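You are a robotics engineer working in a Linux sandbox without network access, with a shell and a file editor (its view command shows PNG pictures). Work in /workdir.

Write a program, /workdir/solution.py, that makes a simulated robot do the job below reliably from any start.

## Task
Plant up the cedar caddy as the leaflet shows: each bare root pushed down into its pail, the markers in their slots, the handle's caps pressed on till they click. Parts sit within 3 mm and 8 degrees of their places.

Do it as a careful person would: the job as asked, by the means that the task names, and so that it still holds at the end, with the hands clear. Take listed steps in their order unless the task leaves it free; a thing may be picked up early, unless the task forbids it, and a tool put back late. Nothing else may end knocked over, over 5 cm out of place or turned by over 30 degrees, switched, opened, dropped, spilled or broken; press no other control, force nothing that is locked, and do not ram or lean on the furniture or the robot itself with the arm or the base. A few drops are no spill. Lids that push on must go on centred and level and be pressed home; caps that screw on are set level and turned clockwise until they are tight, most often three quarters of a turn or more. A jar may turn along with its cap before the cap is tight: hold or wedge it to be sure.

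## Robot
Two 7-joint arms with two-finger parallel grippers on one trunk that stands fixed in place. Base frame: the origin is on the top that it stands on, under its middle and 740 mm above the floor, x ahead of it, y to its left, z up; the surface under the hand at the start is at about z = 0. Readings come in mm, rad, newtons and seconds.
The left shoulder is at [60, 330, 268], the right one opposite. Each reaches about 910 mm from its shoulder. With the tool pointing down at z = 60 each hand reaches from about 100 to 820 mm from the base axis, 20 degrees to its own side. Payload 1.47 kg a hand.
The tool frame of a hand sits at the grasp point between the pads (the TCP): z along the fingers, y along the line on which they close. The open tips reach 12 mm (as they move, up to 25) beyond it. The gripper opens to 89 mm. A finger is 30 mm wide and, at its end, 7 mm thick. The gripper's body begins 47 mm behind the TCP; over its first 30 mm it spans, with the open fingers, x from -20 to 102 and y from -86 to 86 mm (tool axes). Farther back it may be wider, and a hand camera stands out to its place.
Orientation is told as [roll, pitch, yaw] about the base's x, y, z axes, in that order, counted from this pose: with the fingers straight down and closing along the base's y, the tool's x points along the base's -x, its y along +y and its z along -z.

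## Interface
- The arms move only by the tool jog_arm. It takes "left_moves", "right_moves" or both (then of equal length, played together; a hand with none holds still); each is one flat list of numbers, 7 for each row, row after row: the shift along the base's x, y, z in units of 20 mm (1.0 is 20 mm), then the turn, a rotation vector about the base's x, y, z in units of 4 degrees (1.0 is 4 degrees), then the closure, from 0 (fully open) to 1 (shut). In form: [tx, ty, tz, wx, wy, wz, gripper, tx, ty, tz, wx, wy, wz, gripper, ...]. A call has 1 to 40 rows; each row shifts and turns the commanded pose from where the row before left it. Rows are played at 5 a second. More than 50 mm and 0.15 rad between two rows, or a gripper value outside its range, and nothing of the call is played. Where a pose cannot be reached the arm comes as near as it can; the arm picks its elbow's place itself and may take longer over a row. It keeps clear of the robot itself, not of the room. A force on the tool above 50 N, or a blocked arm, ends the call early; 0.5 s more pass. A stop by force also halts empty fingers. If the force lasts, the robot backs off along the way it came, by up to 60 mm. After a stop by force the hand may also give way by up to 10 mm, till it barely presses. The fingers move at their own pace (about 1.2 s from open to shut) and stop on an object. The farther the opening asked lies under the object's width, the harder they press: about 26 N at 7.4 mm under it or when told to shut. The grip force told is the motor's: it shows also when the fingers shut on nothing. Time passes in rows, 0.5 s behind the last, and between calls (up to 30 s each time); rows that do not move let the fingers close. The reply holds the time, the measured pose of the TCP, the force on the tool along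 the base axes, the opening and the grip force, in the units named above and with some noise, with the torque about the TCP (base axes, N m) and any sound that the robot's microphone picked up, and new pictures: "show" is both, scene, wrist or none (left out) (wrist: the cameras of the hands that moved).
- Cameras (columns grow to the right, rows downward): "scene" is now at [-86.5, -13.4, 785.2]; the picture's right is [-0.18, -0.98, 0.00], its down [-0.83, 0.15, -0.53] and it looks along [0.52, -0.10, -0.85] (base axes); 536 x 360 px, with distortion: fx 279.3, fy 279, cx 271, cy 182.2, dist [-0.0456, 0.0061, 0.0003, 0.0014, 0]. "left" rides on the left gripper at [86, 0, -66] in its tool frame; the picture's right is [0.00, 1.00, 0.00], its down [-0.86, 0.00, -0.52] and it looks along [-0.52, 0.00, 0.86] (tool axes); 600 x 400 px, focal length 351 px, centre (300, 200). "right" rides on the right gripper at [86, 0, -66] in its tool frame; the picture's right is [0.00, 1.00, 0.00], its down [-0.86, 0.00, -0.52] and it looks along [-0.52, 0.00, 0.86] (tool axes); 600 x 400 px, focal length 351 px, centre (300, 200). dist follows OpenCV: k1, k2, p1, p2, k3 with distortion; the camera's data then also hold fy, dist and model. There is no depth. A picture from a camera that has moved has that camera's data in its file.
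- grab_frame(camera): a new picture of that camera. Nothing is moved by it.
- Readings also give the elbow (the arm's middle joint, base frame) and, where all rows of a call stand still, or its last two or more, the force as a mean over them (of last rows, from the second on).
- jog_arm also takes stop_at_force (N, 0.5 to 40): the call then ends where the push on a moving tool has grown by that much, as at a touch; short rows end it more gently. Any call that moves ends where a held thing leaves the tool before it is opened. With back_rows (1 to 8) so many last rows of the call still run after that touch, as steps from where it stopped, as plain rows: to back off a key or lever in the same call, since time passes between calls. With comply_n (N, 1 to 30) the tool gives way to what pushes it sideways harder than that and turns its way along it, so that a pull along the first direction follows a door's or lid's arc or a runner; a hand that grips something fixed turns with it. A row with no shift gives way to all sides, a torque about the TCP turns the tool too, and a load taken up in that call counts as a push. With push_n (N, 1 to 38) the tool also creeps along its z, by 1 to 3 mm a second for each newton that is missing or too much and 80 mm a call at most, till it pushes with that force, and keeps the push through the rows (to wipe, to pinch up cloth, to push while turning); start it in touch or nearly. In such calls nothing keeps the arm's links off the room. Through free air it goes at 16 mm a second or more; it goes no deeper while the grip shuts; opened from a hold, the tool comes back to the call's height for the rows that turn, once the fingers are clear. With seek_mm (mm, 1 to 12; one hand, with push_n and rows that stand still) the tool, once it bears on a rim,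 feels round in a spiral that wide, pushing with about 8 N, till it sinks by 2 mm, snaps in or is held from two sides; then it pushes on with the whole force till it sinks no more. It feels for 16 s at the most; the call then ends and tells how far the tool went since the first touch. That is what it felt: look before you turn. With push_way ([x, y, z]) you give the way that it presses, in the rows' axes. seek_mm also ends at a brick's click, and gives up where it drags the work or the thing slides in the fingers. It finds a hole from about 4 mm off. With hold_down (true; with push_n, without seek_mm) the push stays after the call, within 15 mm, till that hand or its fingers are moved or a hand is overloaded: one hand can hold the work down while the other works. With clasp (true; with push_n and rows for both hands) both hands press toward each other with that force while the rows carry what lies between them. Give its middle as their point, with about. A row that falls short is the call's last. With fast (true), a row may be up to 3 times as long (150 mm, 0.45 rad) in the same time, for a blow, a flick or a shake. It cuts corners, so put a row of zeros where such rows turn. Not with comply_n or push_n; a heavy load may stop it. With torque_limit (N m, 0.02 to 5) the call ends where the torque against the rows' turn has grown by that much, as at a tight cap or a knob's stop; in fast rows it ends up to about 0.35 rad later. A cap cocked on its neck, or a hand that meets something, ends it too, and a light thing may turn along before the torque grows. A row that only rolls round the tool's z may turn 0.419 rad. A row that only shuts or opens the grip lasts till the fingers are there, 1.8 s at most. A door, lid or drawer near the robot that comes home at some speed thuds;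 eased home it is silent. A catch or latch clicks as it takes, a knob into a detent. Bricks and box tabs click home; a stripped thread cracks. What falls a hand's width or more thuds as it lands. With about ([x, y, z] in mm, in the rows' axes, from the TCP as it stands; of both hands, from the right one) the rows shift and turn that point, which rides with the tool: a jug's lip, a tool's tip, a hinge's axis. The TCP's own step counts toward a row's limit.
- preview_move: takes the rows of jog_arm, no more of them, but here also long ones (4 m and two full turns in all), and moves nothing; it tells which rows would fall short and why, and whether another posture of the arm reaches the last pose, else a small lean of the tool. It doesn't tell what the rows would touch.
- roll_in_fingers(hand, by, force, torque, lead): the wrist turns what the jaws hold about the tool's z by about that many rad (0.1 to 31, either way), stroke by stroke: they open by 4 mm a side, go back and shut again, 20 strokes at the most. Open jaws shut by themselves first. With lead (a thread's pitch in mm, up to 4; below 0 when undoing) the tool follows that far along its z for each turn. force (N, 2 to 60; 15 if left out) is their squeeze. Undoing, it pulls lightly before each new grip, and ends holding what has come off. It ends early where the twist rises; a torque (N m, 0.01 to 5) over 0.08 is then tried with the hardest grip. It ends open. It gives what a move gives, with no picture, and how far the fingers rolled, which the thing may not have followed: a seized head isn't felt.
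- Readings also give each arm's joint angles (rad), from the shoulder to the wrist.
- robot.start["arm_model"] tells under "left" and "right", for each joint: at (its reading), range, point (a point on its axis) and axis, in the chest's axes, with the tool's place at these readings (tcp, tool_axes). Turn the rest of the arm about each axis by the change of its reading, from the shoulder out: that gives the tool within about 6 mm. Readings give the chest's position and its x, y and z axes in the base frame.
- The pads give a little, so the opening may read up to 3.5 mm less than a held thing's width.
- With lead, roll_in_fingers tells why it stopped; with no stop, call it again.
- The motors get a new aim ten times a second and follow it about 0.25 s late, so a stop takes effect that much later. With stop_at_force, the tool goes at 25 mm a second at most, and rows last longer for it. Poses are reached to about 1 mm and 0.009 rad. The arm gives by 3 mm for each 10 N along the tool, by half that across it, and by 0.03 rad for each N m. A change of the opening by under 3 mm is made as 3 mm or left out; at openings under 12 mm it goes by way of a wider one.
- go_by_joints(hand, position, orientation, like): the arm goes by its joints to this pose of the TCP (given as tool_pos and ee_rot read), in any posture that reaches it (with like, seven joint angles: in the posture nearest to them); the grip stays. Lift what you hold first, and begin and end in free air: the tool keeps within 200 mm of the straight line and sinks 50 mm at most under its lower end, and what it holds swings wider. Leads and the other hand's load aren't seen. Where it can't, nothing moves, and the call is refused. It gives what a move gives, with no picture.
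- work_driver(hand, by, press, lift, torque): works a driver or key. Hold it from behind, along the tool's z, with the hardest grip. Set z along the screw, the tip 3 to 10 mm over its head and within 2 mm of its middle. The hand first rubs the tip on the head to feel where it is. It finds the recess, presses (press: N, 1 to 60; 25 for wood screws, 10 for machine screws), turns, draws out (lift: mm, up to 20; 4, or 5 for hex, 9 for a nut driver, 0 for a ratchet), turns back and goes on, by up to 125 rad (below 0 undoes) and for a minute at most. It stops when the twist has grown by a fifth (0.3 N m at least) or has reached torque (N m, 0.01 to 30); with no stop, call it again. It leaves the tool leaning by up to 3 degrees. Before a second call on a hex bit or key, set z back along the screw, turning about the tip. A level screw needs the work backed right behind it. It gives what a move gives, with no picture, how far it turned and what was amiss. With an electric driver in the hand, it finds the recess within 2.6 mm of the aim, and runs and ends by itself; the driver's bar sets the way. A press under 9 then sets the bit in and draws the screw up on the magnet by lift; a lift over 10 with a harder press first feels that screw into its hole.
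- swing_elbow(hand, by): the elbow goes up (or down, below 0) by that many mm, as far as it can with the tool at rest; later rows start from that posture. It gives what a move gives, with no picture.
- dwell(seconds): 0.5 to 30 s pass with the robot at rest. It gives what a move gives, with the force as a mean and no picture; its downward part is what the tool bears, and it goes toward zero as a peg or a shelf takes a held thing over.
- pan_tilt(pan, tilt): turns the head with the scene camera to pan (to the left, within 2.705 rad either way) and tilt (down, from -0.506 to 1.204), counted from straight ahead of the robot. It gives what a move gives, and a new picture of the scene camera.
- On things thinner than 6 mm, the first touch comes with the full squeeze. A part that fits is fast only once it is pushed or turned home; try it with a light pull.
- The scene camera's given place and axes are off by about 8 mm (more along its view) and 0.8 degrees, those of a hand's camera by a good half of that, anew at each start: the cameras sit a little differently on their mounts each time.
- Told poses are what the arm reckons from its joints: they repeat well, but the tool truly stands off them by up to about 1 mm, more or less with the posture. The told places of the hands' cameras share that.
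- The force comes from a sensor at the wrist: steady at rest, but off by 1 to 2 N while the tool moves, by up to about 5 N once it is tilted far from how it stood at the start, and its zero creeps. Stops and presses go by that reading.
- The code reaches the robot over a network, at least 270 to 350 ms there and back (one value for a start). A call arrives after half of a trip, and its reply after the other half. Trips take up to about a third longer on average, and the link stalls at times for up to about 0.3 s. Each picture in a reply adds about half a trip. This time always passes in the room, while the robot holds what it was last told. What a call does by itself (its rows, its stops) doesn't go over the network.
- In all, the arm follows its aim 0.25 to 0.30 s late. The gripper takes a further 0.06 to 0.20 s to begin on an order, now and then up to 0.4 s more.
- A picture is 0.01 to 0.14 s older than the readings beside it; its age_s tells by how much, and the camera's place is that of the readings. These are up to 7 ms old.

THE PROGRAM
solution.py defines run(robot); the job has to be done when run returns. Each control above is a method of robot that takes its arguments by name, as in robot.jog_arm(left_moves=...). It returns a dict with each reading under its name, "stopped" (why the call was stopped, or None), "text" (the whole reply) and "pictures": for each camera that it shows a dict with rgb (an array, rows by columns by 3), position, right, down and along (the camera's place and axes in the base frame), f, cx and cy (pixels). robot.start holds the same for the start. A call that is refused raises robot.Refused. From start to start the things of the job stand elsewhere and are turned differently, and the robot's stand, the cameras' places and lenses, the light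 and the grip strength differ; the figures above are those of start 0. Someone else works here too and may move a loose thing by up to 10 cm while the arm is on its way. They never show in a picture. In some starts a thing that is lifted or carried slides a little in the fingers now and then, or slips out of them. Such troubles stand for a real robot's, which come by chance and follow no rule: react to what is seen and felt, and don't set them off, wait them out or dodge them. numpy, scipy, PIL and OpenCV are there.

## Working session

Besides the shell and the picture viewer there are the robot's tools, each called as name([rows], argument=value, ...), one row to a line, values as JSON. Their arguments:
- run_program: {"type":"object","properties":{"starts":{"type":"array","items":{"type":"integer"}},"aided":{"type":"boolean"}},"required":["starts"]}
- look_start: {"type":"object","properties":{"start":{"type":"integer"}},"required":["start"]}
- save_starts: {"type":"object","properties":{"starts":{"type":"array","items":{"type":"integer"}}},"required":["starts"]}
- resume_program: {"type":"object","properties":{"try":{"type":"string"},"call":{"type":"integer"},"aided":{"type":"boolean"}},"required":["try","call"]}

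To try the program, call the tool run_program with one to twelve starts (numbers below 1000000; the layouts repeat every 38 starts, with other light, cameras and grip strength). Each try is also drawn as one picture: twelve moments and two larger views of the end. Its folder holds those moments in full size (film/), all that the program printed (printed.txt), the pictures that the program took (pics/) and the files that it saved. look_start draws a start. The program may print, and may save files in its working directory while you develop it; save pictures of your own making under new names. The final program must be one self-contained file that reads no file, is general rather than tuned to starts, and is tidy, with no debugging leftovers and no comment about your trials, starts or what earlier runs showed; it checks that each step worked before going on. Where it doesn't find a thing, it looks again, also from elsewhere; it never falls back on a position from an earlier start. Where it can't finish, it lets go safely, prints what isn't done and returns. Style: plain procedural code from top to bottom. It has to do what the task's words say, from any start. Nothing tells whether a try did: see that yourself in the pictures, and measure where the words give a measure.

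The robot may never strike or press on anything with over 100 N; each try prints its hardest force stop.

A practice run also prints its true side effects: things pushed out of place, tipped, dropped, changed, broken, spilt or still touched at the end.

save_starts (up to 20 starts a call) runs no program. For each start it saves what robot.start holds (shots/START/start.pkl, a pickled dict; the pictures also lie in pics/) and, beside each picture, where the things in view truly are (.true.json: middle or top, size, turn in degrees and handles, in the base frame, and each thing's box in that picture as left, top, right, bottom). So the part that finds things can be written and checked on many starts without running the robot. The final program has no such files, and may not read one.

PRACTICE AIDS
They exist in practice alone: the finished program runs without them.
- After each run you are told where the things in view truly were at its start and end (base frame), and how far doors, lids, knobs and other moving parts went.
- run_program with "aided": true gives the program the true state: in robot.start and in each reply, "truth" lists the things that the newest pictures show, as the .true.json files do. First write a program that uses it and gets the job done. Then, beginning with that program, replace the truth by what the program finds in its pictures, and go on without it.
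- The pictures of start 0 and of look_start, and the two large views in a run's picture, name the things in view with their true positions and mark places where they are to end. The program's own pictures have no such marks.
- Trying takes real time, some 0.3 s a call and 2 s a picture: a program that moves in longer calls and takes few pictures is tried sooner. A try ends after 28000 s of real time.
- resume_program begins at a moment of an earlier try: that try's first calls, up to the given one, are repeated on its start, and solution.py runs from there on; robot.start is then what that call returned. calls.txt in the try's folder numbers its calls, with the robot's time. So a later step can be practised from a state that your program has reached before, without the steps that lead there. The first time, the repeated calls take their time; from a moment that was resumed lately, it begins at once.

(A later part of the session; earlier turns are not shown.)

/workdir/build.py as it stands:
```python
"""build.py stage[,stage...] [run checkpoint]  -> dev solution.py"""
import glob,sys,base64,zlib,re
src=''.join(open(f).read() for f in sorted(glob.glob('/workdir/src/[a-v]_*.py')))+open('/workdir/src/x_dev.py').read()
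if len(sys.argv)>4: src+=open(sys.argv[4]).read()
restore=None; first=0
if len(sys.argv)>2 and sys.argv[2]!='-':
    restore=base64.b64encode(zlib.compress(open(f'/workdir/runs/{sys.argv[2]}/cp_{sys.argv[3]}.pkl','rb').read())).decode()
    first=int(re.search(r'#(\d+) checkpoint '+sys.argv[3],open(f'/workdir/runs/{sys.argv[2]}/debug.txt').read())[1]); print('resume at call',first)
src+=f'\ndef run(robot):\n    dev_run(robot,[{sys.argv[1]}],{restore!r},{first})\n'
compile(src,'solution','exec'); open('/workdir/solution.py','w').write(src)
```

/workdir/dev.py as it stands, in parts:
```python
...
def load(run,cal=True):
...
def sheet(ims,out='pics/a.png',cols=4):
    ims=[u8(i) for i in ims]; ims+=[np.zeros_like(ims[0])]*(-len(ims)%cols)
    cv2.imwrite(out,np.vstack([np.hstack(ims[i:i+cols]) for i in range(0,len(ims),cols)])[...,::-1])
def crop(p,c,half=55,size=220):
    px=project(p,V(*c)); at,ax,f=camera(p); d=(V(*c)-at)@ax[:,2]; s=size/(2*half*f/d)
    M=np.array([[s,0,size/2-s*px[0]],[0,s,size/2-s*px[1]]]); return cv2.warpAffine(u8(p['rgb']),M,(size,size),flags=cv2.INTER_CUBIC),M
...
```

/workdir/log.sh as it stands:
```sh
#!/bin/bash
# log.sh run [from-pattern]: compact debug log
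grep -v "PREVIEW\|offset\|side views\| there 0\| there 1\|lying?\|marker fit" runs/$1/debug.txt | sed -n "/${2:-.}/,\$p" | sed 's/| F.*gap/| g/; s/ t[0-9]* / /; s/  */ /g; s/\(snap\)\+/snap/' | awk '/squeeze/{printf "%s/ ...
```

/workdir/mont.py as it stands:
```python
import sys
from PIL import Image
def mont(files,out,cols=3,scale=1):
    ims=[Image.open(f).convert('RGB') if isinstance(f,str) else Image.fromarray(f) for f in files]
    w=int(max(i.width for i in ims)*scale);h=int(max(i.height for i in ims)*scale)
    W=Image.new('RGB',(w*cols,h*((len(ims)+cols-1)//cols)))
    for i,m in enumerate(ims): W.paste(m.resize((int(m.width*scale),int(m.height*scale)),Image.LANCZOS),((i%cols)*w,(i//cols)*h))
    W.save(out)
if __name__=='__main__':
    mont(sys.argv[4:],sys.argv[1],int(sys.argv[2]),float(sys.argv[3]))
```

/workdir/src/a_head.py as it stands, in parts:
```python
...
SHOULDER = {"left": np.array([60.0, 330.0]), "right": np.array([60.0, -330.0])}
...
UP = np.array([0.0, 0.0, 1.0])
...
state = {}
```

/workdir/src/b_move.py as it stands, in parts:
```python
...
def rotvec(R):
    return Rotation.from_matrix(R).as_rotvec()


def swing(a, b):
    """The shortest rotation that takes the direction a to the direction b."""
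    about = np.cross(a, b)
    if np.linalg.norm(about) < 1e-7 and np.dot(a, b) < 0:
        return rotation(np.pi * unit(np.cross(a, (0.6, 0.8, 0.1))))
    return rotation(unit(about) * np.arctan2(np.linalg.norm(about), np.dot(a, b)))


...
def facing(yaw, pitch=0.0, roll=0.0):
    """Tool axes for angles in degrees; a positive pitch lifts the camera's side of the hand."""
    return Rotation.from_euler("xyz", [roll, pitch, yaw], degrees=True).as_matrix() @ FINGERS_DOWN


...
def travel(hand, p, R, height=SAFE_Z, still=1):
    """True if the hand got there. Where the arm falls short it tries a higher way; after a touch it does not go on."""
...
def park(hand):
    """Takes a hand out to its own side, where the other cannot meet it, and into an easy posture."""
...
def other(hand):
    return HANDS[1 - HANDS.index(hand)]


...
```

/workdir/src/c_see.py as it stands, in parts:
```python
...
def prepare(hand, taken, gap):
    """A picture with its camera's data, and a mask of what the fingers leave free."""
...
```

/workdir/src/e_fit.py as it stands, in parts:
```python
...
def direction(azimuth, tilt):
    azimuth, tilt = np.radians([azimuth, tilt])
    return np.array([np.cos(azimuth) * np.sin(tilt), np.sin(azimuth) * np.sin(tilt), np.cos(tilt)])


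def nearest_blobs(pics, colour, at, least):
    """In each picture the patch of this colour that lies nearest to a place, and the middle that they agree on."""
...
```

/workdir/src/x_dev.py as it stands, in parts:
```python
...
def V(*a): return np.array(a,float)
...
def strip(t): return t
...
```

```bash
cd /workdir
cat > x4.py <<'E'
def sweep():
    out=open('sweep.txt','w')
    for hand in ('right','left'):
        park(other(hand))
        travel(hand,V(300,-400 if hand=='right' else -100,260),facing(180),still=2)
        for r in ((89,110) if hand=='right' else (89,)):
            at=np.array([*(SHOULDER['right']+r*V(np.cos(-.43),np.sin(-.43))),11])
            for lean in (25,40,54,68) if hand=='right' else (40,54,68):
                for az in (0,40,-40,80,-80) if hand=='right' else (40,70,100):
                    res=[]
                    for roll in (0,90,180,270):
                        back=direction(-25+az,lean); R=swing(-UP,-back)@facing(155+az+roll); p=at+14*back
                        p0,R0=state['aim'][hand]; rows=[]
                        for q in (p+150*back+60*UP,p+60*back,p):
                            rows+=[*((q-p0)/20),*(np.degrees(rotvec(R@R0.T))/4),0.6]; p0,R0=q,R
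                        t=str(state['robot'].preview_move(**{hand+'_moves':[float(v) for v in rows]}))
                        i=t.find('fall short'); s=t[i+10:]
                        if i<0: res.append('OK')
                        else:
                            import re
                            res.append(s.split('(')[0].replace(': row ','').replace(', ','').strip()+('B' if 'body' in s else 'O' if 'other arm' in s else 'J')+re.search(r'short by ([\d]+)',s)[1]+('+' if 'another posture of the arm reaches' in s else ''))
                    print(hand[0],r,lean,az,*res,file=out,flush=True)
    print(t,file=out)
E
python build.py sweep - - x4.py
```

```text
(no output)
```

run_program(starts=[29], aided=true)

```text
start 29: the program ran to its end; ended at 98 s after 200 calls; force stops 0; side effects: none; picture: runs/050_start29/film.png
truly, at the start (base frame, mm): small green pail middle [380.0, 271.0, 33.0], turned 72.0 degrees; green marker middle [475.0, 185.0, 40.0], turned -90.0 degrees; small yellow pail middle [300.0, 130.0, 33.0], turned -90.0 degrees; yellow marker middle [475.0, 45.0, 40.0], turned -90.0 degrees; small white pail middle [390.0, 130.0, 33.0], turned -90.0 degrees; white marker middle [475.0, 255.0, 40.0], turned -90.0 degrees; small blue pail middle [540.0, 221.0, 31.0], turned 112.0 degrees; blue marker middle [475.0, 115.0, 40.0], turned -90.0 degrees; handle bar middle [147.0, -146.0, 19.0], turned -22.0 degrees; bare-root pale rosette middle [333.0, -315.0, 38.0], turned 118.0 degrees; bare-root blue rosette middle [495.0, -283.0, 31.0], turned 18.0 degrees; bare-root red rosette middle [404.0, -485.0, 14.0], turned 13.0 degrees; bare-root pink rosette middle [509.0, -400.0, 31.0], turned 135.0 degrees; wooden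 cap middle [201.0, -378.0, 19.0], turned 167.0 degrees; wooden cap middle [141.0, -367.0, 11.0], turned 172.0 degrees; cedar caddy middle [365.0, -90.0, 84.0], turned -90.0 degrees
truly, at the end (base frame, mm): small green pail middle [380.0, 271.0, 33.0], turned 72.0 degrees; green marker middle [475.0, 185.0, 40.0], turned -90.0 degrees; small yellow pail middle [300.0, 130.0, 33.0], turned -90.0 degrees; yellow marker middle [475.0, 45.0, 40.0], turned -90.0 degrees; small white pail middle [390.0, 130.0, 33.0], turned -90.0 degrees; white marker middle [475.0, 255.0, 40.0], turned -90.0 degrees; small blue pail middle [540.0, 221.0, 31.0], turned 112.0 degrees; blue marker middle [475.0, 115.0, 40.0], turned -90.0 degrees; handle bar middle [147.0, -146.0, 19.0], turned -22.0 degrees; bare-root pale rosette middle [333.0, -315.0, 38.0], turned 118.0 degrees; bare-root blue rosette middle [495.0, -283.0, 31.0], turned 18.0 degrees; bare-root red rosette middle [404.0, -485.0, 14.0], turned 13.0 degrees; bare-root pink rosette middle [509.0, -400.0, 31.0], turned 135.0 degrees; wooden cap middle [201.0, -378.0, 19.0], turned 167.0 degrees; wooden cap middle [141.0, -367.0, 11.0], turned 172.0 degrees; cedar caddy middle [365.0, -90.0, 84.0], turned -90.0 degrees
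done ['sweep'] 200 calls 0 pics 145 s
```

```bash
cd /workdir; cat runs/050_start29/sweep.txt | cut -c1-500
```

```text
r 89 25 0 OK 23B34 23B17 23B35
r 89 25 40 23B17 23B50 23B38 23B52
r 89 25 -40 3B49 23B51 23B37 23B52
r 89 25 80 23B122 23B46 23B101 23B12
r 89 25 -80 23B119 23B75 23B99 123B52
r 89 40 0 OK 3B50 3B11 3B51
r 89 40 40 3B43 3B62 3B43 3B63
r 89 40 -40 3B29 3B60 3B28 3B60
r 89 40 80 23B41 23B6 23B41 23B6
r 89 40 -80 23B37 23B6 23B36 23J32
r 89 54 0 OK 3B28 OK 3B29
r 89 54 40 3B30 3B40 3B30 3B41
r 89 54 -40 3B19+ 3B38 3B18+ 3B38
r 89 54 80 23B32 23B7 23B31 23B7
r 89 54 -80 23B8 3B59 23B8 23J64
r 89 68 0 OK 3B13 OK 3B12
r 89 68 40 3B22+ 3B24 3B22+ 3B24
r 89 68 -40 OK 3B21 OK 3B21
r 89 68 80 23B11 3B49 23B11 3B49
r 89 68 -80 3B54 3B40 3B54 23J112
r 110 25 0 OK 3B51 3B43 3B53
r 110 25 40 3B28 3B53 3B34 3B55
r 110 25 -40 OK 3B56 3B36 3B56
r 110 25 80 23B55 3B58 23B57 3B17
r 110 25 -80 23B50 3B18 23B49 3B51
r 110 40 0 OK 3B19 OK 3B19
r 110 40 40 OK 3B21 OK 3B24
r 110 40 -40 OK 3B25 OK 3B25
r 110 40 80 23B28 3B20 23B28 OK
r 110 40 -80 23B9 OK 23B9 3J51
r 110 54 0 OK OK OK OK
r 110 54 40 OK 3B6 OK 3B6
r 110 54 -40 OK 3B8 OK 3B8
r 110 54 80 3B63 OK 3B63 OK
r 110 54 -80 3B49 OK 3B49 23J44+
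r 110 68 0 OK OK OK OK
r 110 68 40 OK OK OK OK
r 110 68 -40 OK OK OK OK
r 110 68 80 3B50 OK 3B50 OK
r 110 68 -80 3B39 OK 3B39 23J104+
l 89 40 40 3B40 3B63 3B41 3B63
l 89 40 70 23B29 23B6 23B31 23B7
l 89 40 100 23B103 123J9 123O19 23B60
l 89 54 40 13J17 123J85 13J5 13J8
l 89 54 70 23B8 3B57 23B8 3B57
l 89 54 100 23B57 23B11 23B57 23B11
l 89 68 40 123J39 123J124 123J13+ 123J19
l 89 68 70 3B54 3B39 3B54 3B39
l 89 68 100 23B48 23B21 23B48 23B22
{'stopped': None, 'text': "left hand would fall short: row 2, 3 (row 2: the arm would meet the robot's body; short by 22.0 mm and 0.0 rad; no clear posture reaches the last pose from here)", 'left hand would fall short': "row 2, 3 (row 2: the arm would meet the robot's body; short by 22.0 mm and 0.0 rad; no clear posture reaches the last pose from here)", 'truth': [{'name': 'small green pail', 'centre': [380.0, 271.0, 33.0], 'size': [55.0, 55.0, 50.0], 'yaw': 72.0, 'tilt': 0, 'foot_top_z': [8.0,
```

```bash
cd /workdir
echo 1; W=150 ./log.sh 049_start1 DROPPED | grep -v "not there" | sed -n '/rosette red/,$p' | cut -c1-150 | head -30; echo 6; W=170 ./log.sh 049_start6 | tail -8; grep "lying" runs/049_start6/debug.txt | tail -3 | cut -c1-200; ls runs/049_start6 runs/049_start6/pics | head -20; echo 21; tail -12 runs/049_start21/debug.txt | cut -c1-200; tail -14 runs/049_start21/calls.txt
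```

```text
1
#528 r rosette red [ 302.6 -532.2 15.5] [-0.92 -0.24 0.31] 1.59 144 (8.10 15.38 26 37.09 53.09) | g 0.0 22.6 
#535 r rosette pink [ 329.2 -315.8 51.6] [0. 0. 1.] 1.00 307 (6.19 10.36 0 35.94 51.94) | g 0.0 22.8 
40.44/0.07 38.84/0.10 37.24/0.37 35.70/1.00 34.95/1.00 34.20/1.27 #575 THUD
#576 r DROPPED [ -35.1 -243.8 313.8] | g 34.5 0.1 
#608 r rosette pink [ 394. -396. 52.8] [-0.77 0.52 0.37] 1.61 104 (5.28 24.26 44 30.16 46.16) | g 34.5 0.1 
#615 r rosette red [ 302.3 -532.4 14.9] [-0.92 -0.25 0.31] 1.59 132 (7.52 15.77 26 38.21 54.21) | g 34.5 0.1 
42.71/0.20 41.11/0.60 39.86/0.70 38.74/1.53 #649 THUD
#650 r DROPPED [ -35.2 -270.6 330.3] | g 38.7 0.0 
#692 r rosette red [ 247.7 -368. 24.6] [-0.82 -0.43 0.39] 1.56 8 None | g 38.7 0.0 
#700 l rosette red [ 247.7 -367.8 24.6] [-0.83 -0.44 0.35] 1.69 8 (3.60 57.74 69 36.27 52.27) | g 68.1 0.1 
#708 r rosette pink [ 394.2 -396.1 53.3] [-0.76 0.52 0.39] 1.59 122 (5.97 23.23 44 30.39 46.39) | g 38.7 0.1 
#714 r rosette red [ 247.7 -368.2 25.1] [-0.81 -0.43 0.4 ] 1.57 10 None | g 38.7 0.1 
#722 l rosette red [ 247.6 -367.9 25. ] [-0.82 -0.44 0.36] 1.68 8 (3.65 57.60 69 35.89 51.89) | g 68.1 0.1 
#803 THUD
#830 l rosette red [454.2 209.5 25.8] [-0.44 0.83 0.35] 0.99 0 None | g 29.7 0.2 
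#838 r rosette pink [ 394. -396.1 53.3] [-0.77 0.52 0.38] 1.58 126 (5.79 23.47 44 30.20 46.20) | g 38.7 0.1 
#845 r rosette pink [ 394. -396. 52.9] [-0.77 0.52 0.38] 1.59 118 (5.36 24.04 44 29.21 45.21) | g 38.7 0.1 
33.71/1.70 #869 r held [ 1.3 -3.3 19.2] [-0.7 -0.02 -0.71] was [ 0. 0. 19.2] [-0.69 0. -0.72] (0.71 0.70 0.71 0.66 0.38) 0.71 | g 34.5 0.8 
#879 r soil False [-1.6 0.2 1.1] 0.62 | g 34.5 0.4 
#879 r hole [-1.6 0.2 0. ] room 5.23 yaw [ -1.5 -44.6 -139.1] | g 34.5 0.4 
#895 r poke [-0.19 -0.13 0.06] [0.4 0.1 2.7] 0.00 2.00 | g 36.9 6.6 
#901 r in 3 [ 0.2 -0.1 -3.6] 0.10 apthudthudthud, thud | g 36.9 5.8 
#907 r in pail [-1.3 -0.8 -0.7] ((bare-root pink rosette (375.00 -191.00 63.00) 0)) | g 43.2 0.1 
#921 r pressed -1.81 1.10 13.89 snapthudthudthud, thudsnap | g 0.0 22.9 snap 
#930 l rosette red [455.6 207.4 25.7] [ 0.89 -0.4 -0.23] 1.16 5 (3.00 72.80 -110 33.09 42.09) | g 29.7 0.1 
37.59/0.10 35.99/0.30 !#946 34.39/0.63 33.18/0.83 32.22/1.57 !#960 #973 l rosette red [447.2 240.2 23.8] [ 0.82 -0.45 0.35] 1.14 2 (1.93 70.72 -69 33.
38.16/0.53 !#985 36.82/1.23 #994 l put down [354.5 149.9 8. ] 14.28 57.18 | g 53.1 0.1 
#1002 r rosette red [356.3 149.4 22.9] [0.5 0.8 0.32] 1.31 46 (6.38 37.82 -52 38.53 54.53) | g 0.0 22.5 
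#1005 r not reached [ 7.7 12.8 43.3] | g 54.0 0.1 
#1013 r rosette red [356.1 149.6 22.5] [0.49 0.82 0.29] 1.34 40 (5.48 40.03 -52 38.57 54.57) | g 54.0 0.1 
6
#465 r not there rosette [ 458. -147.4 35. ] | g 37.2 0.1 
#497 r not there rosette [ 390.6 -423. 35. ] | g 37.2 0.1 
#504 r rosette pale [ 389.2 -425.2 50.9] [ 0.45 -0.83 0.31] 1.29 70 (3.54 22.94 26 30.94 46.94) | g 37.2 0.0 
#510 r not there rosette [ 458.5 -148.9 35. ] | g 37.2 0.0 
#542 r not there rosette [ 458.6 -149.4 35. ] | g 37.2 0.0 
#548 r not there rosette [ 391.3 -422.8 35. ] | g 37.2 0.1 
#555 r rosette pale [ 389.4 -425.8 50.8] [ 0.45 -0.84 0.32] 1.30 70 (3.43 23.29 26 31.28 47.28) | g 37.2 0.0 
#561 r not there rosette [ 456. -129.4 35. ] | g 37.2 0.1 
#554 t1310 r  lying? ([ 389.4 -425.8  50.8] [ 0.45 -0.84 0.32] 1.30) False False | F [ 1.3 1. -0.6] gap 37.2 0.0  
#554 t1310 r  lying? ([ 332.5 -366.6  53.8] [-0.88 0.31 0.35] 0.90) True False | F [ 1.3 1. -0.6] gap 37.2 0.0  
#561 t1325 r  lying? ([ 455.6 -145.5  7. ] [ 0.9 -0.41 -0.15] 0.71) False False | F [ 1.2 0.9 -0.9] gap 37.2 0.1  
runs/049_start6:
calls.txt
cp_look_round.pkl
cp_seat_pails.pkl
debug.txt
film
film.png
pics
printed.txt
solution.py

runs/049_start6/pics:
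000_left.json
000_left.png
000_right.json
000_right.png
000_scene.json
000_scene.png
005_right.json
005_right.png
21
#787 t1682 l cap cap [350.1 185.6 19.9] [-1.  0.07 0.04] 0.86 48 None | F [1.4 1.2 0.2] gap 0.0 19.4  
#795 PREVIEW : row 4, 5, 6, 7 (row 4: the arm would meet the other arm; short by 43.0 mm and 0.105 rad; another posture of the arm re
#796 PREVIEW : row 9, 10, 11, 12, 13, 14, 15 (row 9: the arm would meet the other arm; short by 5.0 mm and 0.14 rad; another posture 
#797 PREVIEW : row 3, 4, 5, 6, 7, 8, 9 (row 3: the arm would meet the other arm; short by 4.0 mm and 0.017 rad; another posture of th
#797 t1705 r cap cap [350.3 185.9 19.7] [-1.  0.06 0.02] 0.87 44 None | F [0.7 0. 1. ] gap 37.9 0.1  
#798 t1705 r shove ([320.3 177.9 31.9] [42.5 11.4 0. ] [ 0. 0. -1.] 3.67 -31.80) | F [0.7 0. 1. ] gap 37.9 0.1  
#801 t1717 r  shove down [-0.2 -0.6 1.7] | F [0.4 0.7 0.6] gap 0.0 19.0  stopped in row 7 (right hand): the force on the to
#803 t1721 r  shoved [42.1 10.9 2.8] | F [0.4 0.4 0.1] gap 0.0 18.8  
#814 t1745 l cap cap [386.8 198.4 20.1] [-1.  -0.06 -0.06] 0.87 48 (3.40 13.63 58.70 22 38) | F [1.4 1.5 0.1] gap 0.0 19.6  
#817 t1752 l there 0.76 [ 0.32 -0.25 0.26] | F [1.3 1.3 0.4] gap 37.9 0.1  
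GIVEUP there is no room to put a cap down
#825 checkpoint drop_test
812 1745.4 s jog_arm
813 1745.7 s grab_frame
814 1747.2 s preview_move
815 1750.0 s jog_arm
816 1751.6 s jog_arm
817 1751.9 s grab_frame
818 1755.5 s jog_arm
819 1758.1 s jog_arm
820 1760.3 s jog_arm
821 1762.8 s jog_arm
822 1765.4 s jog_arm
823 1769.4 s jog_arm
824 1771.6 s jog_arm
825 1773.6 s jog_arm
```

```bash
cd /workdir; ls runs/049_start6/pics | tail -8; cat runs/049_start6/printed.txt | tail -3; python - <<'E'
from dev import *
import json
fs=sorted(glob.glob('runs/049_start6/pics/*_right.png'))[-3:]
state.update(pickle.load(open('runs/049_start6/cp_seat_pails.pkl','rb')),thorough=False)
P=[]
for f in fs:
    j=json.load(open(f[:-4]+'.json')); 
    if not P: print(list(j)[:20])
    ims=cv2.imread(f)[...,::-1]; P.append((f,j,ims))
print(P[0][1])
E
```

```text
607_right.json
607_right.png
611_right.json
611_right.png
613_right.json
613_right.png
615_right.json
615_right.png
['position', 'right', 'down', 'along', 'f', 'cx', 'cy', 'age_s']
{'position': [471.7, -14.2, 305.8], 'right': [0.0036, -1.0, -0.0], 'down': [-0.9736, -0.0035, 0.228], 'along': [-0.228, -0.0009, -0.9736], 'f': 351.4, 'cx': 300.0, 'cy': 200.0, 'age_s': 0.044}
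```

```bash
cd /workdir; cat > t_x.py <<'E'
from dev import *
import json
state.update(pickle.load(open('runs/049_start6/cp_seat_pails.pkl','rb')),thorough=False)
fs=[f for f in sorted(glob.glob('runs/049_start6/pics/*_right.png')) if 555<int(os.path.basename(f)[:3])<=561]
P=[]
for f in fs:
    j=json.load(open(f[:-4]+'.json')); j['rgb']=cv2.imread(f)[...,::-1]; p=prepare('right',j,37.2); p['other']=V(230,600,400); P.append(p)
at=V(456,-146,35); seen,c=nearest_blobs(P,'blue',at,200); print(fs,c,[(b['area'],b['at']) for _,b in seen])
sheet([crop(p,V(452,-146,18),55,300)[0] for p in P],cols=3)
E
python t_x.py
```

```text
['runs/049_start6/pics/557_right.png', 'runs/049_start6/pics/559_right.png', 'runs/049_start6/pics/561_right.png'] [ 454.02 -142.99    7.9 ] [(np.float64(366.1345325339034), array([ 456.11, -131.53,   35.  ])), (np.float64(467.17514550347875), array([ 462.27, -143.92,   35.  ])), (np.float64(295.06329667075784), array([ 458.29, -155.64,   35.  ]))]
```

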